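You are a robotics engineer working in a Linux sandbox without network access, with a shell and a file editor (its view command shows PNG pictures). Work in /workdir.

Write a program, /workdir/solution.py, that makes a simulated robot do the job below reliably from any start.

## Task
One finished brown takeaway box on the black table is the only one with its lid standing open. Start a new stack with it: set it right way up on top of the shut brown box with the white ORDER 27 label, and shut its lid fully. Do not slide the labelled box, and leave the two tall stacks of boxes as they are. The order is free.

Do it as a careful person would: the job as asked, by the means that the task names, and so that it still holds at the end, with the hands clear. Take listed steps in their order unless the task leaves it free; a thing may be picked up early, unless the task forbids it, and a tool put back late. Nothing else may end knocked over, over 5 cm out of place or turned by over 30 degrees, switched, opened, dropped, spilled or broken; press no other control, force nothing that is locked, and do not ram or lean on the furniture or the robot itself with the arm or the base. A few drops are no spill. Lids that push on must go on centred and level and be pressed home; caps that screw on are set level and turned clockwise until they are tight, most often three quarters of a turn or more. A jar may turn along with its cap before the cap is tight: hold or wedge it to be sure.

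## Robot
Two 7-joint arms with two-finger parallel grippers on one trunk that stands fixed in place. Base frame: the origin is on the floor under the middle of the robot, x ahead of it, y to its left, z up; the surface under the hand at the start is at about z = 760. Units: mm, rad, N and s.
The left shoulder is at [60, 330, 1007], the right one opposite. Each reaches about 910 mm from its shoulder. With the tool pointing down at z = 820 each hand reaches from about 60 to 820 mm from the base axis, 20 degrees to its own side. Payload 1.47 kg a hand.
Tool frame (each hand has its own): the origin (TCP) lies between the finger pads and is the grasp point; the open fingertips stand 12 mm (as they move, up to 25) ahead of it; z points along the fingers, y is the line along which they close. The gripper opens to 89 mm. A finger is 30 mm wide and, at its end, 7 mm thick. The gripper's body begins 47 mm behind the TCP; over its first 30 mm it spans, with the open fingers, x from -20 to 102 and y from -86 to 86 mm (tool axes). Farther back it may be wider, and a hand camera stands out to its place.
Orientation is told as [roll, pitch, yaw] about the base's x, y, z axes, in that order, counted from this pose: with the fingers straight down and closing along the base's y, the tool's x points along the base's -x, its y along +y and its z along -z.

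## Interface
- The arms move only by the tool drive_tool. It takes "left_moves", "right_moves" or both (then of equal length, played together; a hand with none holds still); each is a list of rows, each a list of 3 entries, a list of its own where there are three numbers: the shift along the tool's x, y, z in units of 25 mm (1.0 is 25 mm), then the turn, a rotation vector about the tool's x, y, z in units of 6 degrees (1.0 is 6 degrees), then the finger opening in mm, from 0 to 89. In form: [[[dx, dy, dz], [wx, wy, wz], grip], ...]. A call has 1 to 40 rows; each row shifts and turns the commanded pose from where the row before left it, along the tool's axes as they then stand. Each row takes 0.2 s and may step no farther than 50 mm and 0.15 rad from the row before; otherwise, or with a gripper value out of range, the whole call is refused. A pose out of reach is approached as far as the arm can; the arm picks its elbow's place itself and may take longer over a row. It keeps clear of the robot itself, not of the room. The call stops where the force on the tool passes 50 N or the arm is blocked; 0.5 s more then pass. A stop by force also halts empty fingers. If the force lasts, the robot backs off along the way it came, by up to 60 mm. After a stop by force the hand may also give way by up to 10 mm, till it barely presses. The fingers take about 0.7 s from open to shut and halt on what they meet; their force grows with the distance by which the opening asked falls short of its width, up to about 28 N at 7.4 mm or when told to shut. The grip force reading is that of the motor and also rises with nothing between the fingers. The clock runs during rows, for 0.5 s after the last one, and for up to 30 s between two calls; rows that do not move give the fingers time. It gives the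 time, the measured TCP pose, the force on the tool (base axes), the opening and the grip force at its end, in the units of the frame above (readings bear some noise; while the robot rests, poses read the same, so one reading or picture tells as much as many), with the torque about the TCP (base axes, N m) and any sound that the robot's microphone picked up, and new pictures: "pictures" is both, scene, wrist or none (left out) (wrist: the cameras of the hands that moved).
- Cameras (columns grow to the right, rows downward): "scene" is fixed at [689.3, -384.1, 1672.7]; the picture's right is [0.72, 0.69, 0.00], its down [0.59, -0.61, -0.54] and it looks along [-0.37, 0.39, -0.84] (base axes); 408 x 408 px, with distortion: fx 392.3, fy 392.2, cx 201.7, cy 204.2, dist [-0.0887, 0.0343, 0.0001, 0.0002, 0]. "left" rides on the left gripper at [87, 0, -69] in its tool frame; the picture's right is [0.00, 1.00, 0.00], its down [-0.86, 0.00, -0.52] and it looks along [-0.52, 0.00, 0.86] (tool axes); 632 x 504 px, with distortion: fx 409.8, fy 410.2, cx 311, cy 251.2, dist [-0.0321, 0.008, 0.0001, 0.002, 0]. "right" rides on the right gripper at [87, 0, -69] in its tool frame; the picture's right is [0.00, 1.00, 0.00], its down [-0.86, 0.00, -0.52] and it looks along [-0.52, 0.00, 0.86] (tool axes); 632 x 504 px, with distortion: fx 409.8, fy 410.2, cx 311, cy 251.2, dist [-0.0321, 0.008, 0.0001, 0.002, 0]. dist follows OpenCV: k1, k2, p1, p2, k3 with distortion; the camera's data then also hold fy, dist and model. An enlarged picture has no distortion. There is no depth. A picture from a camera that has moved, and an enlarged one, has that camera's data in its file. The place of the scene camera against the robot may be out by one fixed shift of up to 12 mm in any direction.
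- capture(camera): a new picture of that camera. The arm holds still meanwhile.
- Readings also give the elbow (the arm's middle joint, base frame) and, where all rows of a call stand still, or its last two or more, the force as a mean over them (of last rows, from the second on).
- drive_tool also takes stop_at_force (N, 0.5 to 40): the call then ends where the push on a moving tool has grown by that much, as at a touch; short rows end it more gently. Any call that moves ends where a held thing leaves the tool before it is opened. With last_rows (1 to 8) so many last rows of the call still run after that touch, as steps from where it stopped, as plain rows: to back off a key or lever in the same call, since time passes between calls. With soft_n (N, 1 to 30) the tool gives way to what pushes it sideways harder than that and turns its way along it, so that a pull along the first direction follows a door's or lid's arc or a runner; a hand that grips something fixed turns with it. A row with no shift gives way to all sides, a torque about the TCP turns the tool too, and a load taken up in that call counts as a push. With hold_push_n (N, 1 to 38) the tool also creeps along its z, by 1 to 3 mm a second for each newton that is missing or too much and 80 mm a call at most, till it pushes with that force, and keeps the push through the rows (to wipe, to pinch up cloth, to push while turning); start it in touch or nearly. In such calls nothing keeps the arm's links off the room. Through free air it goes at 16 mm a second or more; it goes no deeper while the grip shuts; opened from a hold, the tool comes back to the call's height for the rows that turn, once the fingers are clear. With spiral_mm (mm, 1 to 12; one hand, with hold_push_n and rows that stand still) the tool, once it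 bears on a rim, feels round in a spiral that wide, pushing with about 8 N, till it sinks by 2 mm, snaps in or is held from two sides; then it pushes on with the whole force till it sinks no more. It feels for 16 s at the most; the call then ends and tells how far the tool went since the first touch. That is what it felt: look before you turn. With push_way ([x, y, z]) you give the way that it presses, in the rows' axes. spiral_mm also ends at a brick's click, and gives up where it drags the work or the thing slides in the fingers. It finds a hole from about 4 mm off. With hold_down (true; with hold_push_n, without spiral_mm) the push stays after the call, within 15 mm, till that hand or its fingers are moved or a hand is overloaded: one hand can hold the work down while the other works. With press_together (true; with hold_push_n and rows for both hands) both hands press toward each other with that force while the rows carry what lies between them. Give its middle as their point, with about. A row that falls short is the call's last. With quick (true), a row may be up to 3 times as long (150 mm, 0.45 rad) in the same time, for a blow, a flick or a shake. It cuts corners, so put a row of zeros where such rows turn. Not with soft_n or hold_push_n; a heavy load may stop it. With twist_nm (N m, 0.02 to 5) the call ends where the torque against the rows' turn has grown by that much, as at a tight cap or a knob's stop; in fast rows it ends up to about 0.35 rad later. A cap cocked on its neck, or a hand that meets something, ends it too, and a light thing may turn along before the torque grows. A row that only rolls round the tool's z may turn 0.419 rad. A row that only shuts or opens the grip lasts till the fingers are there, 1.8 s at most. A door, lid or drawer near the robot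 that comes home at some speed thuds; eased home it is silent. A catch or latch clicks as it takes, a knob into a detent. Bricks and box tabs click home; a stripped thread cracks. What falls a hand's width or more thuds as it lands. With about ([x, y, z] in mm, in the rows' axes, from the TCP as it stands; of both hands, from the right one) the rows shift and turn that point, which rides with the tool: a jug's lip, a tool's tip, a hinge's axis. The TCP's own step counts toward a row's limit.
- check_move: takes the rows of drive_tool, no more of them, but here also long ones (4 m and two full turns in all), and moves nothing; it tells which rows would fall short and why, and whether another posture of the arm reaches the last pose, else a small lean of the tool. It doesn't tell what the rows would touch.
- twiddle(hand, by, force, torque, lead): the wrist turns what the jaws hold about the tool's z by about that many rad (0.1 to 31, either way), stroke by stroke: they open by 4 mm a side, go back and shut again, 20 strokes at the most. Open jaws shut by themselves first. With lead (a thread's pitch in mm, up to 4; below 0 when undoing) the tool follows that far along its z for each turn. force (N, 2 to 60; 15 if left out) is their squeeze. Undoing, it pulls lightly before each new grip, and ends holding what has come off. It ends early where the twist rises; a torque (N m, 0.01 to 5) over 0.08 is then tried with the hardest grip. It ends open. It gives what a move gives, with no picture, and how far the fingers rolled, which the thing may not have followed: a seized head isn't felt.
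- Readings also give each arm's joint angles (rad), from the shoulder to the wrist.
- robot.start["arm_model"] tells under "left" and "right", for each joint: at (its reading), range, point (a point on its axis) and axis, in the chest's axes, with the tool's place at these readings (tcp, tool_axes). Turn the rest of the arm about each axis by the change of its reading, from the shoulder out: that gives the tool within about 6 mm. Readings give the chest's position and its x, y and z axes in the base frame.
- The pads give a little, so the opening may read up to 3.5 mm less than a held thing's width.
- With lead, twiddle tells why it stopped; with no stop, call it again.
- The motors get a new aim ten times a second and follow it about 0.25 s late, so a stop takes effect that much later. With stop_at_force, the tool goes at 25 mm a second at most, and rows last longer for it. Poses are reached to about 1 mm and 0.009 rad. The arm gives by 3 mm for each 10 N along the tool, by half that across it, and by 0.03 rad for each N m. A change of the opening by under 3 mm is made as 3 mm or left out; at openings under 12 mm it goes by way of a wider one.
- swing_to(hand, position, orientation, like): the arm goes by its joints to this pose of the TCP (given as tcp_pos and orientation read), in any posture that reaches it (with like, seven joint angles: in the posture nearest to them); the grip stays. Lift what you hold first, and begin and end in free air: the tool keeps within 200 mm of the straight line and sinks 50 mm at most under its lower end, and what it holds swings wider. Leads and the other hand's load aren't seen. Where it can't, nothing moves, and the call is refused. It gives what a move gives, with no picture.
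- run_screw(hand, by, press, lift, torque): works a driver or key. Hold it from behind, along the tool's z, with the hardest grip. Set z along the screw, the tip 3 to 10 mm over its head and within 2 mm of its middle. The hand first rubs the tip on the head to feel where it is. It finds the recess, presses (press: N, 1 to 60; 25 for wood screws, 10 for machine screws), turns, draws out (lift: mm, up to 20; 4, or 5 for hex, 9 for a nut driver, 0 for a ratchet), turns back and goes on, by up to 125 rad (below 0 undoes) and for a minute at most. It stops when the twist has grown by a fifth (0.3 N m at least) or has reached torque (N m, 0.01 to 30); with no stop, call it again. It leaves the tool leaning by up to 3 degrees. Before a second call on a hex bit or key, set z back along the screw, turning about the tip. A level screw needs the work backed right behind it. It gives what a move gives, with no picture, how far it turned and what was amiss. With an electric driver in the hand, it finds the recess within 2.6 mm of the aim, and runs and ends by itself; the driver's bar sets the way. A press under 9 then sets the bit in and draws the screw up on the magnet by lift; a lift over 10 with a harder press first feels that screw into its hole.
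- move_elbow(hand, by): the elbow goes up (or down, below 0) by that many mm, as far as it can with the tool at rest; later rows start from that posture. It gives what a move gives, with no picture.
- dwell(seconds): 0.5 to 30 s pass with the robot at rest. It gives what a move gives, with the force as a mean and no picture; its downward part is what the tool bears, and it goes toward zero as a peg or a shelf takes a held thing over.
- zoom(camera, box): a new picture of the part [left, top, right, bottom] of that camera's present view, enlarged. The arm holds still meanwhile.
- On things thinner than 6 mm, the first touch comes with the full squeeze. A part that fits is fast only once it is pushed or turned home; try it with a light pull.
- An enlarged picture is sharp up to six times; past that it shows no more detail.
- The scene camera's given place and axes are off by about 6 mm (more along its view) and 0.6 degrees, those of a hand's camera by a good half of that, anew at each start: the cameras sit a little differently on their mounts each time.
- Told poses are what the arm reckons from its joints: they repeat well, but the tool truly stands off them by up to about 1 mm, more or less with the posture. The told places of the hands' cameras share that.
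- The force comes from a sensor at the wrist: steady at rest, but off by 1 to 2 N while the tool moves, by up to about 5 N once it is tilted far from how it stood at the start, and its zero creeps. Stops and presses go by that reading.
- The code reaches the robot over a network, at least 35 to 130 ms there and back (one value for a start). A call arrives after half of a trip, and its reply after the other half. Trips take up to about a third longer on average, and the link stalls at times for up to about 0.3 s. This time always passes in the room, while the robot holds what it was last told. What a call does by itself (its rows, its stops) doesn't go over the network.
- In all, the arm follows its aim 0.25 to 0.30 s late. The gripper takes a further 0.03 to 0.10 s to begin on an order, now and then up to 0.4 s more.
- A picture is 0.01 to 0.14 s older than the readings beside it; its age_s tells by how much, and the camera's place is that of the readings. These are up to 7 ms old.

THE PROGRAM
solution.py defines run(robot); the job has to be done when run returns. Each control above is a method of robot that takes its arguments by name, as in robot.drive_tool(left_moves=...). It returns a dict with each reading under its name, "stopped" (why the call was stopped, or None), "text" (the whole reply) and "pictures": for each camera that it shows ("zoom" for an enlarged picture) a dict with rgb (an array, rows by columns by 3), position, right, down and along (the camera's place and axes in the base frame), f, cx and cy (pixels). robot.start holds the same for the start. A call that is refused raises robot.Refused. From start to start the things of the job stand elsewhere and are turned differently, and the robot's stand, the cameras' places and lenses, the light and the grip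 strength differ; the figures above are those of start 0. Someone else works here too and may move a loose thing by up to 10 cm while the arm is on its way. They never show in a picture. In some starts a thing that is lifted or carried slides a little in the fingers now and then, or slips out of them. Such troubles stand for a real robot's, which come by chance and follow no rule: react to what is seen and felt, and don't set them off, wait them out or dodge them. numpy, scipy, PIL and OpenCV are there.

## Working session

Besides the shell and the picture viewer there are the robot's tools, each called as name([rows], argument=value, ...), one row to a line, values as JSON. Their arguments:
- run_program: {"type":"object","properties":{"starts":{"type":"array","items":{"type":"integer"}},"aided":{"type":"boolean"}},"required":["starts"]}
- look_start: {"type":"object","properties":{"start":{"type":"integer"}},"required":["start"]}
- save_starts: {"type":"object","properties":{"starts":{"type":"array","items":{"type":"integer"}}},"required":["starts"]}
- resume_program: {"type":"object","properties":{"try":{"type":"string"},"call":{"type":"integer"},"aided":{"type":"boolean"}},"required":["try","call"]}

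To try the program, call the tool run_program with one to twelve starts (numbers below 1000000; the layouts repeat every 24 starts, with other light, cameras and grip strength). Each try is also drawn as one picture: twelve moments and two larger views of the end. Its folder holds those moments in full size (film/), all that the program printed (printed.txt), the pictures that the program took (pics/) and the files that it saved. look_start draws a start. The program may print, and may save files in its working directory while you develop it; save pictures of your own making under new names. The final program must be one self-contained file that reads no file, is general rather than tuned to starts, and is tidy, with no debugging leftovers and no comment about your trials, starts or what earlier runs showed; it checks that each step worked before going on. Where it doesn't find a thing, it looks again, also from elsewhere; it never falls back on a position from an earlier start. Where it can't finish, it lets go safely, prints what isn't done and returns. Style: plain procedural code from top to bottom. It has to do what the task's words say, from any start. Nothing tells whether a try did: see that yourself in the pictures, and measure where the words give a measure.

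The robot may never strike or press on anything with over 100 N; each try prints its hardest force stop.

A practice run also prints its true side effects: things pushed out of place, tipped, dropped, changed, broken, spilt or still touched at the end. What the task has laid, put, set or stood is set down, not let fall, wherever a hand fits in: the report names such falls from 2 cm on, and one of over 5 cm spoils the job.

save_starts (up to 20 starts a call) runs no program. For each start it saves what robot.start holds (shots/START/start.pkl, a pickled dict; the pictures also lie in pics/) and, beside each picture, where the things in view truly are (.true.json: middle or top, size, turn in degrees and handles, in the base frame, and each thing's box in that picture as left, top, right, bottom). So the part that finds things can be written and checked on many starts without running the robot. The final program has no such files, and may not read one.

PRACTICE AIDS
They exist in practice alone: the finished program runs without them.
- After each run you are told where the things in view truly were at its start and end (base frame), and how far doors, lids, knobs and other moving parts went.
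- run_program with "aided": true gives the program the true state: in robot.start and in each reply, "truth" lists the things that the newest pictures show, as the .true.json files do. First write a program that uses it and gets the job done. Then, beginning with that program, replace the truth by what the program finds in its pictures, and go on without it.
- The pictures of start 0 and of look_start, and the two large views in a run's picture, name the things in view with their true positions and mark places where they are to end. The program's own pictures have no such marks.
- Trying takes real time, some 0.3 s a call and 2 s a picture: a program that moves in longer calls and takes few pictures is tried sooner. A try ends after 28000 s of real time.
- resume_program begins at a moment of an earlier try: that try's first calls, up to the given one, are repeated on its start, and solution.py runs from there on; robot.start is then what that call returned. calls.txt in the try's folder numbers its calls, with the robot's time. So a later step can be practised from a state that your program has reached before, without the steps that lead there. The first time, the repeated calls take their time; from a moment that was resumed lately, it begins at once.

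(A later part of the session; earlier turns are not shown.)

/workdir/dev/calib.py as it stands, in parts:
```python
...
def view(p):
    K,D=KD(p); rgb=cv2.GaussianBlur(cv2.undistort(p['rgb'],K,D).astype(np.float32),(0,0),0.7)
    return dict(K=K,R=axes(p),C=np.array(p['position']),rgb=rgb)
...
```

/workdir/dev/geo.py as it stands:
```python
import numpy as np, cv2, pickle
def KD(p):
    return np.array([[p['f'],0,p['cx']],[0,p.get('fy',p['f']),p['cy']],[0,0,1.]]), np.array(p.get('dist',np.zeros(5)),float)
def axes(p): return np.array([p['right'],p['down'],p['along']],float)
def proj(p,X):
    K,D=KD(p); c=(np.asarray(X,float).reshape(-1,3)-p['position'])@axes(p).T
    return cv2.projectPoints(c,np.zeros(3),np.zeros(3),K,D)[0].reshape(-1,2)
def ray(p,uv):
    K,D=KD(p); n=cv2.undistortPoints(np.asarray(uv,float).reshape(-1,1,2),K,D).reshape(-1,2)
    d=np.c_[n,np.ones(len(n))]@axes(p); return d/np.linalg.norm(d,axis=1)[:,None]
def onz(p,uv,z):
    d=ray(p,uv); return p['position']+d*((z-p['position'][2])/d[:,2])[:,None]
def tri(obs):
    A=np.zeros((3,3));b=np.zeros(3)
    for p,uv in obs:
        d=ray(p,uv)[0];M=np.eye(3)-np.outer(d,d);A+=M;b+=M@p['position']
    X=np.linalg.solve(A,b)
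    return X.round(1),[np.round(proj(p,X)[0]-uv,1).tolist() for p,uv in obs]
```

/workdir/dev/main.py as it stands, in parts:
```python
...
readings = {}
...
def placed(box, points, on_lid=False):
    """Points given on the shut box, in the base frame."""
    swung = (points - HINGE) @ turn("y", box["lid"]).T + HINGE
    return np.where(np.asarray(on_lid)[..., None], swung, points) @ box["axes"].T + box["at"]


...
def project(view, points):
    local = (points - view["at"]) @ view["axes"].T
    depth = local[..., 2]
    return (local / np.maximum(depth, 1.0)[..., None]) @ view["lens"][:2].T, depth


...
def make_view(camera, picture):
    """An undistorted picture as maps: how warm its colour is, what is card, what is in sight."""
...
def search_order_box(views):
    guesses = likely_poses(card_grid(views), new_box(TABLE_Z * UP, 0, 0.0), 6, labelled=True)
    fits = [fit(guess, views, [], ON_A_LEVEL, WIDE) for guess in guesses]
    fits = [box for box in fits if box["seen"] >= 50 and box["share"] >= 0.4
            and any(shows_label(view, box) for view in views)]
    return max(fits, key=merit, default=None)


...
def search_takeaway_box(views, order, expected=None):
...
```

```bash
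cd /workdir; cat dev/main.py
```

```text
"""Set the open takeaway box on the labelled box and shut its lid.

The right hand pinches the tray's side wall and carries the box while the left hand watches.
The left hand then pushes the lid shut while the right hand watches.  Both boxes are found by
fitting the outline of a card model to the pictures of the hands' cameras.

A box is a dict: "at" (the middle of the tray's underside), "axes" (x toward the hinge, z up)
and "lid" (the angle by which it is open).  A tool pose is a pair of position and axes.
Units are mm and degrees.
"""
import cv2
import numpy as np
from scipy.ndimage import maximum_filter
from scipy.spatial.transform import Rotation

TABLE_Z = 760.0
BOX_HEIGHT = 64.0
STACK_Z = TABLE_Z + BOX_HEIGHT
CARRY_Z = STACK_Z + 28.0
LID_OPEN = 98.0
HINGE = np.array([117.0, 0.0, 1.0])
TOP_MIDDLE = np.array([-5.5, 0.0, BOX_HEIGHT])
UP = np.array([0.0, 0.0, 1.0])

TOOL_DOWN = np.diag([-1.0, 1.0, -1.0])
CAMERA_AT = np.array([87.0, 0.0, -69.0])
CAMERA_ALONG = np.array([-0.518, 0.0, 0.855])
FINGERTIP = 25.0

readings = {}


class Unfinished(Exception):
    """The job cannot be taken any further."""


# ---------------------------------------------------------------- the box's shape

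def turn(axes, angles):
    return Rotation.from_euler(axes, angles, degrees=True).as_matrix()


def both_sides(half):
    """A face across the box, from the corners of its left half."""
    return half + [(x, -y, z) for x, y, z in reversed(half)]


def with_mirror(face):
    return [face, [(x, -y, z) for x, y, z in face]]


TRAY = [both_sides([(-118.5, 108.5, 0), (117, 108.5, 0)]),
        both_sides([(-118.5, 108.5, 0), (-118.5, 108.5, 57)]),
        *with_mirror([(-118.5, 108.5, 0), (117, 108.5, 0), (96, 108.5, 46), (89, 108.5, 57),
                      (-118.5, 108.5, 57)])]
LID = [both_sides([(110.5, 115.5, 64.5), (-122, 115.5, 64.5)]),
       both_sides([(117, 108.5, 1), (115.8, 133, 12.5), (110.5, 115.5, 64.5)]),
       both_sides([(-122, 115.5, 64.5), (-127.6, 128, 22.5), (-130, 93, 4)]),
       *with_mirror([(110.5, 115.5, 64.5), (-122, 115.5, 64.5), (-126, 126.5, 23),
                     (-96, 131, 6), (93, 131, 6), (115.6, 128.7, 15)])]
FACES = np.array([face + face[-1:] * (6 - len(face)) for face in TRAY + LID], float)
FACE_ON_LID = (np.arange(len(FACES)) >= len(TRAY))[:, None]


def edge_samples():
    """Points along all edges, the edges' directions, and whether they belong to the lid."""
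    edges = {}
    for number, face in enumerate(TRAY + LID):
        for ends in zip(face, face[1:] + face[:1]):
            edges[tuple(sorted(ends))] = number >= len(TRAY)
    points, ways, on_lid = [], [], []
    for (start, end), lid in edges.items():
        span = np.subtract(end, start)
        count = max(2, int(np.linalg.norm(span) / 8))
        points += [start + span * (k + 0.5) / count for k in range(count)]
        ways += [span / np.linalg.norm(span)] * count
        on_lid += [lid] * count
    return np.array(points), np.array(ways), np.array(on_lid)


EDGE_POINTS, EDGE_WAYS, EDGE_ON_LID = edge_samples()
LABEL_POINTS = np.array([(x, y, 0) for x in range(-16, 17, 4)
                         for y in range(-44, 45, 4)]) + TOP_MIDDLE


def new_box(at, heading, lid):
    return {"at": np.array(at, float), "axes": turn("z", heading), "lid": lid}


def heading_of(box):
    return np.degrees(np.arctan2(box["axes"][1, 0], box["axes"][0, 0]))


def tilt_of(box):
    return np.degrees(np.arccos(min(1.0, box["axes"][2, 2])))


def placed(box, points, on_lid=False):
    """Points given on the shut box, in the base frame."""
    swung = (points - HINGE) @ turn("y", box["lid"]).T + HINGE
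    return np.where(np.asarray(on_lid)[..., None], swung, points) @ box["axes"].T + box["at"]


# ---------------------------------------------------------------- pictures

def tool_pose(hand):
    angles = np.degrees(readings[hand + "_orientation"])
    return np.array(readings[hand + "_tcp_pos"], float), turn("xyz", angles) @ TOOL_DOWN


def robot_spheres(camera):
    """Middles and radii of spheres that cover what a hand's camera can see of the robot."""
    spheres = []
    for hand in ("left", "right"):
        at, axes = tool_pose(hand)
        half = readings[hand + "_width"] / 2
        parts = [((0, side * (half + out), z), radius) for side in (-1, 1)
                 for out, z, radius in ((4, 10, 15), (8, -4, 18), (12, -18, 20), (22, -34, 22))]
        if hand != camera:
            parts += [((0, 0, z), 62) for z in range(-85, -270, -30)] + [(CAMERA_AT, 32)]
            forearm = np.linspace(at - 250 * axes[:, 2], readings[hand + "_elbow"], 10)
            spheres += [(middle, 65) for middle in forearm]
        spheres += [(at + axes @ middle, radius) for middle, radius in parts]
    return spheres


def project(view, points):
    local = (points - view["at"]) @ view["axes"].T
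    depth = local[..., 2]
    return (local / np.maximum(depth, 1.0)[..., None]) @ view["lens"][:2].T, depth


def sample(image, pixels):
    """The image's values at these pixels, and zero outside of it."""
    grid = pixels.reshape(-1, pixels.shape[-2], 2).astype(np.float32)
    return cv2.remap(image, grid, None, cv2.INTER_LINEAR).reshape(pixels.shape[:-1])


def make_view(camera, picture):
    """An undistorted picture as maps: how warm its colour is, what is card, what is in sight."""
    lens = np.array([[picture["f"], 0, picture["cx"]],
                     [0, picture.get("fy", picture["f"]), picture["cy"]], [0, 0, 1]], float)
    rgb = cv2.undistort(picture["rgb"], lens, np.array(picture.get("dist", [0] * 5), float))
    rgb = cv2.GaussianBlur(rgb.astype(np.float32), (0, 0), 0.8)
    view = {"lens": lens, "at": np.array(picture["position"], float), "grey": rgb.mean(axis=2),
            "axes": np.array([picture["right"], picture["down"], picture["along"]], float),
            "warm": np.log((rgb[..., 0] + 12) / (rgb[..., 2] + 12)),
            "clear": np.zeros(rgb.shape[:2], np.float32)}
    view["clear"][6:-6, 6:-6] = 1
    for middle, radius in robot_spheres(camera):
        pixel, depth = project(view, middle)
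        if depth > radius + 10:
            size = lens[0, 0] * radius * np.linalg.norm(middle - view["at"]) / depth ** 2
            cv2.circle(view["clear"], (int(pixel[0]), int(pixel[1])), int(size), 0, -1)
    table_warm = float(np.percentile(view["warm"], 12))
    view["card"] = np.clip((view["warm"] - table_warm - 0.25) / 0.08, -1, 1) * view["clear"]
    return view


def look(robot):
    return [make_view(hand, robot.capture(camera=hand)["pictures"][hand])
            for hand in ("left", "right")]


# ---------------------------------------------------------------- fitting a box to pictures

# How far a fit may stray: along the box's x, y, z, about them, and in the lid's angle.
ON_A_LEVEL = np.array([40, 40, 0.01, 0.01, 0.01, 15, 0.01])
ANY_WAY = np.array([40, 40, 12, 5, 5, 15, 4])
IN_THE_GRIP = np.array([10, 2, 8, 2, 8, 1.5, 1])
WIDE = (35, 28, 20, 14, 10, 7, 5)
NARROW = (16, 12, 8, 6, 5)


def covered(view, pixels, boxes):
    """Which of the pixels show one of the boxes."""
    corners = np.concatenate([placed(box, FACES, FACE_ON_LID) for box in boxes]) - view["at"]
    walls = np.cross(corners, np.roll(corners, -1, axis=1))
    walls *= np.sign(np.sum(walls[:, 0] * corners[:, 2], axis=1))[:, None, None]
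    rays = np.c_[pixels, np.ones(len(pixels))] @ np.linalg.inv(view["lens"]).T @ view["axes"]
    return (walls @ rays.T >= -1e-6).all(axis=1).any(axis=0)


def match_outline(view, box, others, reach):
    """For each point of the box's outline: the gap to the nearest rim of card in the picture
    (nan if there is none), and how that gap shrinks as the box or its lid is moved."""
    points = placed(box, EDGE_POINTS, EDGE_ON_LID)
    pixels, depth = project(view, points)
    scale = view["lens"][0, 0] / np.maximum(depth, 1.0)
    along = project(view, placed(box, EDGE_POINTS + EDGE_WAYS, EDGE_ON_LID))[0] - pixels
    length = np.linalg.norm(along, axis=1)
    along /= length[:, None] + 1e-9
    outward = along[:, ::-1] * [1, -1]
    front, back = (covered(view, pixels + side * outward, [box] + others) for side in (0.7, -0.7))
    outward[front] *= -1
    use = (front != back) & (depth > 40) & (length > 0.25 * scale)
    use &= sample(view["clear"], pixels) > 0.99
    if not use.any():
        return np.zeros(0), np.zeros((0, 7))
    points, pixels, scale, along, outward = (a[use] for a in (points, pixels, scale, along, outward))

    widest = int(min(70, reach * scale.max())) + 3
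    offsets = np.arange(-widest, widest + 1)
    line = pixels[:, None] + outward[:, None] * offsets[:, None]
    profile = np.mean([sample(view["warm"], line + k * along[:, None]) for k in (-3, 0, 3)], axis=0)
    clear = sample(view["clear"], line) > 0.99
    fall = (profile[:, :-4] - profile[:, 4:]) * clear[:, :-4] * clear[:, 4:]
    gaps = offsets[2:-2] / scale[:, None]
    worth = np.where((fall > 0.12) & (np.abs(gaps) <= reach), fall / (1 + (gaps / reach) ** 2), 0)
    gaps = np.where(worth.max(axis=1) > 0, gaps[np.arange(len(gaps)), worth.argmax(axis=1)], np.nan)

    slant = np.sum(outward * (pixels - view["lens"][:2, 2]), axis=1) / view["lens"][0, 0]
    pull = np.c_[outward, -slant] @ view["axes"] @ box["axes"]
    local = (points - box["at"]) @ box["axes"]
    by_lid = np.cross(local - HINGE, pull)[:, 1] * EDGE_ON_LID[use]
    return gaps, np.c_[pull, np.radians(np.c_[np.cross(local, pull), by_lid])]


def fit(box, views, others, slack, reaches):
    """Move the box till its outline lies on the pictures' rims.  The result also tells how many
    points of the outline were "seen" there, and what "share" of the outline these are."""
    moved = np.zeros(7)
    for reach in reaches:
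        matches = [match_outline(view, box, others, reach) for view in views]
        gaps, rates = (np.concatenate(part) for part in zip(*matches))
        outline, found = len(gaps), ~np.isnan(gaps)
        gaps, rates, step = gaps[found], rates[found], np.zeros(7)
        for _ in range(3):
            weighted = rates.T / (1 + ((gaps - rates @ step) / (0.4 * reach)) ** 2) / 6.0 ** 2
            step = np.linalg.solve(weighted @ rates + np.diag(slack ** -2),
                                   weighted @ gaps - moved / slack ** 2)
        moved += step
        box = {"at": box["at"] + box["axes"] @ step[:3], "lid": box["lid"] + step[6],
               "axes": box["axes"] @ Rotation.from_rotvec(step[3:6], degrees=True).as_matrix()}
    seen = int(np.sum(np.abs(gaps - rates @ step) < 3.5))
    return {**box, "seen": seen, "share": seen / max(outline, 1)}


def merit(box):
    return box["seen"] * box["share"]


def is_seen(box):
    return box["seen"] >= 60 and box["share"] >= 0.55


def apart(box, other):
    """The farthest that a corner of the one tray is from that of the other."""
    return np.linalg.norm(placed(box, FACES[0]) - placed(other, FACES[0]), axis=1).max()


# ---------------------------------------------------------------- searching the table

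CELL = 10.0
MARGIN = 32
GRID = np.stack(np.meshgrid(np.arange(-20, 1130, CELL), np.arange(-720, 810, CELL),
                            np.arange(TABLE_Z, TABLE_Z + 400, CELL), indexing="ij"), axis=-1)
HEADINGS = np.arange(0, 360, 10)
INNER_POINTS = (EDGE_POINTS - [0, 0, 32]) * [0.93, 0.92, 0.85] + [0, 0, 32]


def card_grid(views):
    """For each cell above the table: how clearly the pictures show card in its direction."""
    grid = np.zeros(GRID.shape[:3], np.float32)
    for view in views:
        pixels, depth = project(view, GRID)
        card = sample(view["card"], pixels) * (depth > 40)
        grid += np.minimum(card, 2 * card)
    return grid


def likely_poses(grid, shape, count, labelled=False):
    """The places and headings at which a box in this attitude lies best within card."""
    points = placed(shape, INNER_POINTS, EDGE_ON_LID)[::3]
    signs = np.ones(len(points))
    if labelled:
        label = placed(shape, LABEL_POINTS)[::5]
        points, signs = np.r_[points, label], np.r_[signs, -np.ones(len(label))]
    rows, columns = np.subtract(grid.shape[:2], 2 * MARGIN)
    scores = np.zeros((len(HEADINGS), rows, columns), np.float32)
    for score, heading in zip(scores, HEADINGS):
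        cells = np.rint((points @ turn("z", heading).T - TABLE_Z * UP) / CELL).astype(int)
        cells = np.clip(cells + [MARGIN, MARGIN, 0], 0, [2 * MARGIN, 2 * MARGIN, grid.shape[2] - 1])
        for (i, j, k), sign in zip(cells, signs):
            score += sign * grid[i:i + rows, j:j + columns, k]
    peaks = np.argwhere(scores == maximum_filter(scores, (5, 7, 7), mode="wrap"))
    best = peaks[np.argsort(-scores[tuple(peaks.T)])[:count]]
    return [{"at": np.r_[GRID[i + MARGIN, j + MARGIN, 0, :2], shape["at"][2]], "lid": shape["lid"],
             "axes": turn("z", HEADINGS[k]) @ shape["axes"]} for k, i, j in best]


def shows_label(view, box):
    """Whether the middle of the box's top is white with dark print on it."""
    pixels = project(view, placed(box, LABEL_POINTS))[0]
    grey = sample(view["grey"], pixels)
    white = np.percentile(grey, 80)
    return (np.mean(sample(view["card"], pixels) < 0) > 0.7 and white > 120
            and 0.08 < np.mean(grey < 0.7 * white) < 0.6)


def search_order_box(views):
    guesses = likely_poses(card_grid(views), new_box(TABLE_Z * UP, 0, 0.0), 6, labelled=True)
    fits = [fit(guess, views, [], ON_A_LEVEL, WIDE) for guess in guesses]
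    fits = [box for box in fits if box["seen"] >= 50 and box["share"] >= 0.4
            and any(shows_label(view, box) for view in views)]
    return max(fits, key=merit, default=None)


def resting_shapes():
    """The ways in which the box can rest: level and open first, then leaning or shut."""
    level = [new_box(z * UP, 0, LID_OPEN) for z in (TABLE_Z, STACK_Z)]
    unusual = [new_box(z * UP, 0, lid) for z in (TABLE_Z, STACK_Z) for lid in (0.0, 45.0, 70.0)]
    for lean in ((0, -12), (0, -22), (0, 14), (0, 28), (16, 0), (-16, 0),
                 (12, -12), (-12, -12), (12, 12), (-12, 12)):
        shape = {"at": np.zeros(3), "axes": turn("xy", lean), "lid": LID_OPEN}
        shape["at"][2] = TABLE_Z - placed(shape, FACES, FACE_ON_LID)[..., 2].min()
        unusual.append(shape)
    return level, unusual


def levelled(box):
    """The box set exactly level, if it rests on the table or at the height of the stack."""
    for z in (TABLE_Z, STACK_Z):
        if tilt_of(box) < 3.5 and abs(box["at"][2] - z) < 9:
            return {**box, **new_box([*box["at"][:2], z], heading_of(box), box["lid"])}
    return box


def search_takeaway_box(views, order, expected=None):
    fits = [fit(expected, views, [order], ANY_WAY, WIDE)] if expected else []
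    grid = card_grid(views)
    for shapes, count in zip(resting_shapes(), (4, 2)):
        for guess in [pose for shape in shapes for pose in likely_poses(grid, shape, count)]:
            fits.append(fit(guess, views, [order], ANY_WAY, WIDE))
        best = max((box for box in fits if np.linalg.norm(box["at"] - order["at"]) > 45), key=merit)
        best = fit(best, views, [order], ANY_WAY, NARROW)
        if is_seen(best) and best["share"] > 0.7:
            break
    return levelled(best) if is_seen(best) else None
```

```bash
cd /workdir; cat dev/t2.py; echo ------; cat dev/base.py; echo ------; cat dev/e5.py; ls dev runs
```

```text
import sys,pickle,json,time; sys.path.insert(0,'dev')
from main import *
for s in range(24):
    d=pickle.load(open(f'shots/{s}/start.pkl','rb')); th=[]
    for c in ['scene','right','left']: th+=json.load(open(f'shots/{s}/pics/000_{c}.true.json'))['things']
    b=[t for t in th if t['name']=='takeaway box'][0]; c=np.array(b['centre'])-[0,0,29]
    o={12:(610,209,-75),17:(505,286,164),2:(523,256.5,86.5)}.get(s,(c[0]-20,c[1]+360.5,-90))
    readings.update(d); t=time.time()
    V=[make_view(h,d['pictures'][h]) for h in('left','right')]
    O=search_order_box(V)
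    if O is None: print(s,'no order'); continue
    B=search_takeaway_box(V,O)
    if B is None: print(s,'no box'); continue
    O2=fit(O,V,[B],ON_A_LEVEL,NARROW); Ot=new_box([o[0],o[1],760],o[2],0)
    print(s,'order',(placed(O2,TOP_MIDDLE)-placed(Ot,TOP_MIDDLE))[:2].round(1),round((heading_of(O2)-o[2]+90)%360-90,1),O['seen'],round(O['share'],2),round(O2['share'],2),'| box',(B['at']-c).round(1),round(heading_of(B),1),round(tilt_of(B),1),round(B['lid'],1),B['seen'],round(B['share'],2),'t %.1f'%(time.time()-t))
------
import numpy as np, cv2, pickle
from scipy.spatial.transform import Rotation as Rot
DOWN = np.diag([-1.0, 1.0, -1.0])
S = {}
def note(r):
    if 'left_tcp_pos' in r: S['r'] = r
    return r
def pose(hand):
    r = S['r']
    return np.array(r[hand+'_tcp_pos'], float), Rot.from_euler('xyz', r[hand+'_orientation']).as_matrix() @ DOWN
def ori(roll=0,pitch=0,yaw=0):
    return Rot.from_euler('xyz',[roll,pitch,yaw],degrees=True).as_matrix() @ DOWN
def rows_to(p, R, targets, grip, step=40.0, turn=0.13):
    rows=[]
    for q,Q in targets:
        q=np.array(q,float)
        w=Rot.from_matrix(R.T@Q).as_rotvec()
        n=max(1,int(np.ceil(max(np.linalg.norm(q-p)/step,np.linalg.norm(w)/turn))))
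        d=(q-p)/n
        for i in range(n):
            rows.append([(R.T@d/25).tolist(),(np.degrees(w/n)/6).tolist(),float(grip)])
            R=R@Rot.from_rotvec(w/n).as_matrix()
        p=q
    return rows
def move(robot,hand,targets,grip,step=40.0,turn=0.13,**kw):
    p,R=pose(hand)
    rows=rows_to(p,R,targets,grip,step,turn)
    for i in range(0,len(rows),40):
        r=note(robot.drive_tool(**{hand+'_moves':rows[i:i+40]},**kw))
        if r['stopped']: break
    return r
def show(tag,hand):
    r=S['r']
    print(tag,'t',r['t'],r[hand+'_tcp_pos'],r[hand+'_orientation'],'F',r[hand+'_ft_force'],'M',r[hand+'_moment'],'w',r[hand+'_width'],r[hand+'_gripper_force'],'stop',r['stopped'])
def truth(r,names=('takeaway box','box lid','order box')):
    T=r.get('truth')
    if T is None: return
    for t in T:
        if t['name'] in names and not (t['name']=='box lid' and t['pivot'][2]<762 and t['now']==0 and len(names)==3): print('   ',{k:v for k,v in t.items() if k in('name','centre','yaw','tilt','now','pivot','handles')})
N=[0]
def keep(r,tag):
    N[0]+=1
    pickle.dump(dict(r),open(f'k{N[0]:02d}_{tag}.pkl','wb'))
def brief(r,hand):
    for l in r['text'].split('\n'):
        k=l.split(':')[0]
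        if k in r and not (k==hand+'_joint angles' or k==hand+'_elbow'): continue
        print('    |',l[:250])
------
import json
CAM_AT=np.array([87,0,-69.]); CAM_LOOK=np.array([-0.518,0,0.855])
def aim(eye,target,yaw):
    R=ori(0,0,yaw); d=np.array(target,float)-eye; d/=np.linalg.norm(d); a=R@CAM_LOOK
    w=np.cross(a,d); s=np.linalg.norm(w)
    R=Rot.from_rotvec(w/max(s,1e-9)*np.arctan2(s,a@d)).as_matrix()@R
    return np.array(eye)-R@CAM_AT,R
def Rz(d): return Rot.from_euler('z',d,degrees=True).as_matrix()
T={}
LOG=[]
def upd(r):
    for t in r.get('truth') or []:
        if t['name']=='takeaway box' and t['centre'][1]<600: T['box']=t
        if t['name']=='order box': T['order']=(np.array(t['centre'][:2]),t['yaw'])
        if t['name']=='box lid':
            if t['now']==0 and t['pivot'][2]<763 and t['centre'][1]<560 and t['centre'][0]>300:
                p=np.array(t['pivot'][:2]);u=p-t['handles'][0][:2];u/=np.linalg.norm(u)
                T['order']=(p-117*u,np.degrees(np.arctan2(u[1],u[0])))
            elif t['centre'][1]<600 and t['centre'][0]>300 and t['centre'][2]>760: T['lid']=t

def run(robot):
    r=note(robot.start); upd(r); out=open('log.txt','w')
    def st(tag,h='right',other=None):
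        r=S['r']; upd(r); b=T['box']
        if other:
            c=robot.capture(camera=other); upd(c); r=dict(r,pictures={**r.get('pictures',{}),**c['pictures']})
        ex=[l[:160] for l in r['text'].split('\n') if l.split(':')[0] not in r and 'joints allow' not in l and 'stops so far' not in l and 'changed by' not in l]
        print(tag,r['t'],np.round(r[h+'_tcp_pos']),'w',r[h+'_width'],'el',np.round(r[h+'_elbow']),'| box',b['centre'],b['yaw'],b['tilt'],'lid',T['lid']['now'],'ord',np.round(T['order'][0]) if 'order' in T else None,r['stopped'] or '',ex or '',file=out,flush=True)
        if r.get('pictures'): LOG.append((tag,dict(r),dict(T)))
        pickle.dump(LOG,open('log.pkl','wb'))
    def box(): b=T['box']; return np.array(b['centre'][:2]+[760.]),b['yaw']
    h='right'
    c,psi=box()
    move(robot,'left',[aim(np.array([250,300,1280.]),(c[0]-20,c[1]+280,800),0)],89,pictures='wrist'); st('L1','left')
    GR=ori(0,0,0); GR=Rot.from_euler('y',-30,degrees=True).as_matrix()@ori(0,0,180)
    for k in range(3):
        c,psi=box(); G=Rz(psi)@GR; g=c+Rz(psi)@[56,106,40]
        move(robot,h,[(g+Rz(psi)@[-70,-40,290],G)] if k else [(g+Rz(psi)@[-70,-40,330],Rz(psi+90)@GR),(g+Rz(psi)@[-70,-40,290],G)],70,pictures='wrist'); st('above')
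        move(robot,h,[(g+Rz(psi)@[-30,0,110],G)],60,pictures='wrist'); st('pre',other='left')
        if np.linalg.norm(box()[0]-c)>5: continue
        move(robot,h,[(g+Rz(psi)@[-15,0,55],G)],60,pictures='wrist'); st('pre2')
        if np.linalg.norm(box()[0]-c)>5: continue
        move(robot,h,[(g,G)],60,step=5,stop_at_force=3,pictures='wrist'); st('down',other='left')
        if np.linalg.norm(box()[0]-c)>5:
            move(robot,h,[(g+[0,0,100],G)],60); continue
        note(robot.drive_tool(right_moves=[[[0,0,0],[0,0,0],0]]*2,pictures='wrist')); st('grip')
        r=move(robot,h,[(g+[0,0,90],G)],0,step=12,pictures='wrist'); st('lift',other='left')
        if r['right_width']>1: break
    else: return
    if 'order' not in T: return
    o,oy=T['order']; ps=90+(oy-90+45)%90-45; G=Rz(ps)@GR
    o=np.r_[o,824.]; g=o+Rz(ps)@[56,106,40]
    move(robot,'left',[aim(np.array([o[0]-300,o[1]+130,1200.]),o+[0,-30,30],0)],89,pictures='wrist'); st('L2','left')
    r=move(robot,h,[(g+[0,0,26],G)],0,step=20,pictures='wrist'); st('over',other='left')
    if r['right_width']<1 or T['box']['centre'][2]<850:
        move(robot,h,[(pose(h)[0]+[0,-50,250],pose(h)[1])],40,pictures='wrist'); st('lost',other='left'); return
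    move(robot,h,[(g-[0,0,6],G)],0,step=3,stop_at_force=2); st('set')
    note(robot.drive_tool(right_moves=[[[0,0,0],[0,0,0],40]]*2)); st('open')
    move(robot,h,[(g+Rz(ps)@[-20,0,70],G),aim(np.array([o[0]-130,o[1]-250,1230.]),o+[0,50,80],-90)],70,step=25,pictures='wrist'); st('clear',other='left')
    b=T['box']; ps=b['yaw']; o=np.array(b['centre'])-[0,0,29]; G=Rz(ps)@DOWN
    def tip(th,a=205,b=64):
        t=np.radians(th); return o+Rz(ps)@[117-a*np.cos(t)+b*np.sin(t)+12,0,1+a*np.sin(t)+b*np.cos(t)+25]
    p=tip(98)+Rz(ps)@[30,0,0]; h='left'
    move(robot,'right',[aim(np.array([o[0]-130,o[1]-380,1150.]),o+[0,50,60],10)],89,pictures='wrist'); st('R2')
    move(robot,h,[(pose(h)[0]+[0,0,50],pose(h)[1]),(p+[0,0,105],G),(p,G)],0); st('behind',h)
    move(robot,h,[(tip(t),G) for t in range(98,19,-6)],0,step=12); st('push',h)
    move(robot,h,[(tip(0)+[0,0,20],G)],0,step=20); st('near',h)
    move(robot,h,[(tip(0)-[0,0,10],G)],0,step=3,stop_at_force=2); st('press',h)
    move(robot,h,[(tip(0)+[0,0,100],G),aim(np.array([o[0]-250,o[1]+80,1230.]),o,0)],89,pictures='wrist'); st('end',h,other='right')
dev:
P.pkl
base.py
calib.py
dump.py
e1.py
e2.py
e3.py
e4.py
e5.py
geo.py
m0.png
m1.png
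m2.png
m3.png
main.py
model0.py
mont.py
ov.py
stat.py
summ.py
t1.py
t2.py
v.png

runs:
002_start1
004_start0
005_start0
006_start0
007_start10
007_start12
007_start15
007_start17
007_start2
007_start20
008_start10
008_start12
008_start17
008_start20
```

```bash
cd /workdir; sed -i 's/^ANY_WAY = np.array(\[40, 40, 12, 5, 5, 15, 4\])/ANY_WAY = np.array([40, 40, 12, 5, 5, 15, 4.0])/' dev/main.py; time python3 dev/t2.py
```

```text
0 order [ 3.8 -5.1] 0.3 173 0.67 0.94 | box [ 1.6 -2.   0. ] 90.5 0.0 98.7 332 0.98 t 0.7
1 order [-1.5 -1.4] -0.4 206 0.8 1.0 | box [-7.7  1.2  0. ] 90.2 0.0 98.2 303 0.96 t 0.7
2 order [ 4.2 -3. ] 1.2 104 0.63 0.9 | box [-1.3 -2.6 12.6] 89.9 1.0 96.5 255 0.89 t 0.8
3 order [0.2 2.5] -0.2 206 0.78 0.99 | box [-2.9  3.5  0. ] 90.2 0.0 98.8 300 0.99 t 0.9
4 order [-0.7 -9. ] -0.1 154 0.74 1.0 | box [-1.9 -5.5  0. ] 90.0 0.0 97.5 239 0.98 t 0.8
5 order [ 1.1 -6.4] 0.2 178 0.69 0.94 | box [ 3.4 -3.   0. ] 90.4 0.0 97.5 358 0.96 t 1.2
6 order [-1.5 -2.7] -0.1 199 0.77 0.99 | box [-1.4  1.7  0. ] 90.1 0.0 97.7 373 0.99 t 1.0
7 order [ 0.2 -3.9] 0.1 182 0.72 1.0 | box [0.3 1.3 0. ] 90.4 0.0 97.6 247 0.98 t 0.9
8 order [0.8 3.2] -0.0 204 0.78 1.0 | box [-1.2  3.4  0. ] 89.8 0.0 99.3 321 0.99 t 0.7
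9 order [-1.5 -0.8] 0.5 174 0.73 0.99 | box [ 0.7 -0.2  0. ] 90.4 0.0 98.9 303 0.97 t 0.7
10 order [ 0.3 -1.1] 0.3 191 0.74 1.0 | box [ 0.8 -1.1  0. ] 90.1 0.0 99.4 316 0.99 t 0.6
11 order [-0.  -0.9] 0.2 182 0.73 0.98 | box [ 0.7 -0.5  0. ] 90.2 0.0 99.4 282 1.0 t 0.6
12 order [-2.2 -2. ] 180.3 158 0.83 0.81 | box [  0.6  -5.7 -10.4] 89.8 0.3 98.7 267 0.91 t 0.6
13 order [-9.9 -0.3] -0.0 166 0.71 0.97 | box [-8.4 -5.1 -6.6] 91.3 7.8 106.4 168 0.66 t 3.0
14 order [-6.1 -4.2] 0.3 173 0.7 0.94 | box [-2.6 -2.4  0. ] 90.1 0.0 98.1 243 0.9 t 0.7
15 order [6.3 2.3] 0.0 166 0.81 1.0 | box [3.7 4.5 0. ] 90.2 0.0 99.3 262 0.99 t 0.7
16 order [ 3.5 -3. ] 0.3 188 0.73 1.0 | box [ 4.7 -2.8  0. ] 90.3 0.0 100.9 312 0.99 t 0.7
17 order [-6.9  1.7] -0.6 173 0.8 0.97 | box [-4.3 -1.1  0. ] 90.1 0.0 99.5 298 0.99 t 0.7
18 order [1.3 1.7] 0.5 174 0.7 0.94 | box [ 2.7 -1.4  0. ] 90.1 0.0 101.8 305 0.98 t 0.9
19 order [ 0.6 -2.1] -0.0 205 0.85 1.0 | box [-1.2 -1.9  0. ] 90.2 0.0 99.2 290 0.99 t 0.6
20 order [0.9 0.7] -0.4 178 0.72 0.99 | box [-2.   1.3  0. ] 90.2 0.0 100.0 263 0.99 t 0.7
21 order [-0.8 -0.9] 0.3 196 0.76 0.9 | box [-4.2  0.3  0. ] 90.0 0.0 98.8 355 0.98 t 0.8
22 order [-4.   2.2] 0.6 162 0.71 0.93 | box [3.2 2.  0. ] 90.0 0.0 98.1 279 0.92 t 0.8
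23 order [ 2.2 -2.9] 0.0 201 0.84 1.0 | box [-0.9 -0.5  0. ] 89.9 0.0 96.9 287 0.98 t 0.7
real	0m21.197s
user	0m20.572s
sys	0m1.125s
```

```bash
cd /workdir; cat dev/mont.py dev/ov.py dev/dump.py; cat > dev/draw.py <<'E'
import cv2, numpy as np
def draw(M, view, picture, boxes, others=()):
    lens=view['lens']
    img=cv2.undistort(picture['rgb'],lens,np.array(picture.get('dist',[0]*5),float)).copy()
    img=(img*(0.55+0.45*view['clear'][...,None])).astype(np.uint8)
    for b,col in zip(boxes,[(0,255,0),(0,200,255),(255,0,255),(255,255,0)]):
        if b is None: continue
        px,d=M.project(view,M.placed(b,M.EDGE_POINTS,M.EDGE_ON_LID))
        for p,dd in zip(px,d):
            if dd>40 and abs(p).max()<3000: cv2.circle(img,(int(round(p[0])),int(round(p[1]))),1,col,-1)
    return img
E
cat > dev/t3.py <<'E'
import sys,pickle,json,time; sys.path.insert(0,'dev')
import main as M
from main import *
from draw import draw
from PIL import Image
rows=[]
for s in map(int,sys.argv[1:]):
    d=pickle.load(open(f'shots/{s}/start.pkl','rb'))
    readings.update(d)
    V=[make_view(h,d['pictures'][h]) for h in('left','right')]
    O=search_order_box(V); B=search_takeaway_box(V,O)
    rows.append(np.hstack([draw(M,v,d['pictures'][h],[B,O]) for v,h in zip(V,('left','right'))]))
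Image.fromarray(np.vstack(rows)).save('dev/v.png')
E
python3 dev/t3.py 13 12
```

```text
import sys,cv2,numpy as np
n=int(sys.argv[1]); w=int(sys.argv[2]); fs=sys.argv[3:]
h=int(w*0.8)
ims=[]
for f in fs:
    im=cv2.imread(f); s=min(w/im.shape[1],h/im.shape[0]); im=cv2.resize(im,None,fx=s,fy=s,interpolation=cv2.INTER_AREA)
    c=np.zeros((h,w,3),np.uint8); c[:im.shape[0],:im.shape[1]]=im[:h,:w]
    cv2.putText(c,f.split('/')[-1][:-4] if not f.startswith('runs') else f.split('/')[1][4:]+' '+f.split('/')[-1][:-4],(4,16),0,0.5,(0,255,255),1); ims.append(c)
while len(ims)%n: ims.append(ims[0]*0)
cv2.imwrite('/workdir/dev/v.png',np.vstack([np.hstack(ims[i:i+n]) for i in range(0,len(ims),n)]))
import sys; sys.path.insert(0,'dev')
from geo import *; from model0 import *
def draw(p,c,yaw,lid,im,k,P=P0):
    R=Rot.from_euler('z',yaw,degrees=True).as_matrix()
    for f in faces(P,lid):
        X=f@R.T+c
        for i in range(len(X)):
            q=np.linspace(X[i],X[(i+1)%len(X)],30)
            q=q[((q-p['position'])@p['along'])>20]
            if len(q)<2: continue
            uv=proj(p,q); ok=(np.abs(uv-[316,252])<[420,350]).all(1)
            for u in (uv[ok]+.5)*k: cv2.circle(im,tuple(int(round(x*8)) for x in u-.5),8,(255,0,0),-1,cv2.LINE_AA,3)
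if __name__=='__main__':
    P=[list(pickle.load(open(f'runs/004_start0/k0{i}_{h}.pkl','rb'))['pictures'].values())[0] for i,h in zip(range(1,6),['right']*3+['left']*2)]
    s=pickle.load(open('shots/0/start.pkl','rb'))['pictures']
    out=[]
    for p in [P[2],P[3],s['left'],s['right']]:
        k=1.5; im=cv2.resize(p['rgb'],None,fx=k,fy=k,interpolation=cv2.INTER_CUBIC)
        draw(p,[470,-131,760],90,98,im,k); draw(p,[450,230,760],-90,0,im,k); out.append(im[:620])
    cv2.imwrite('dev/v.png',np.vstack([np.hstack(out[:2]),np.hstack(out[2:])])[...,::-1])
import sys,pickle,cv2,os
os.makedirs('/tmp/p',exist_ok=True)
for d in sys.argv[1:]:
    for tag,r,T in pickle.load(open(d+'/log.pkl','rb')):
        for c,p in r['pictures'].items():
            cv2.imwrite(f"/tmp/p/{d.split('start')[1]}_{tag}_{c[0]}.png",p['rgb'][...,::-1])
```

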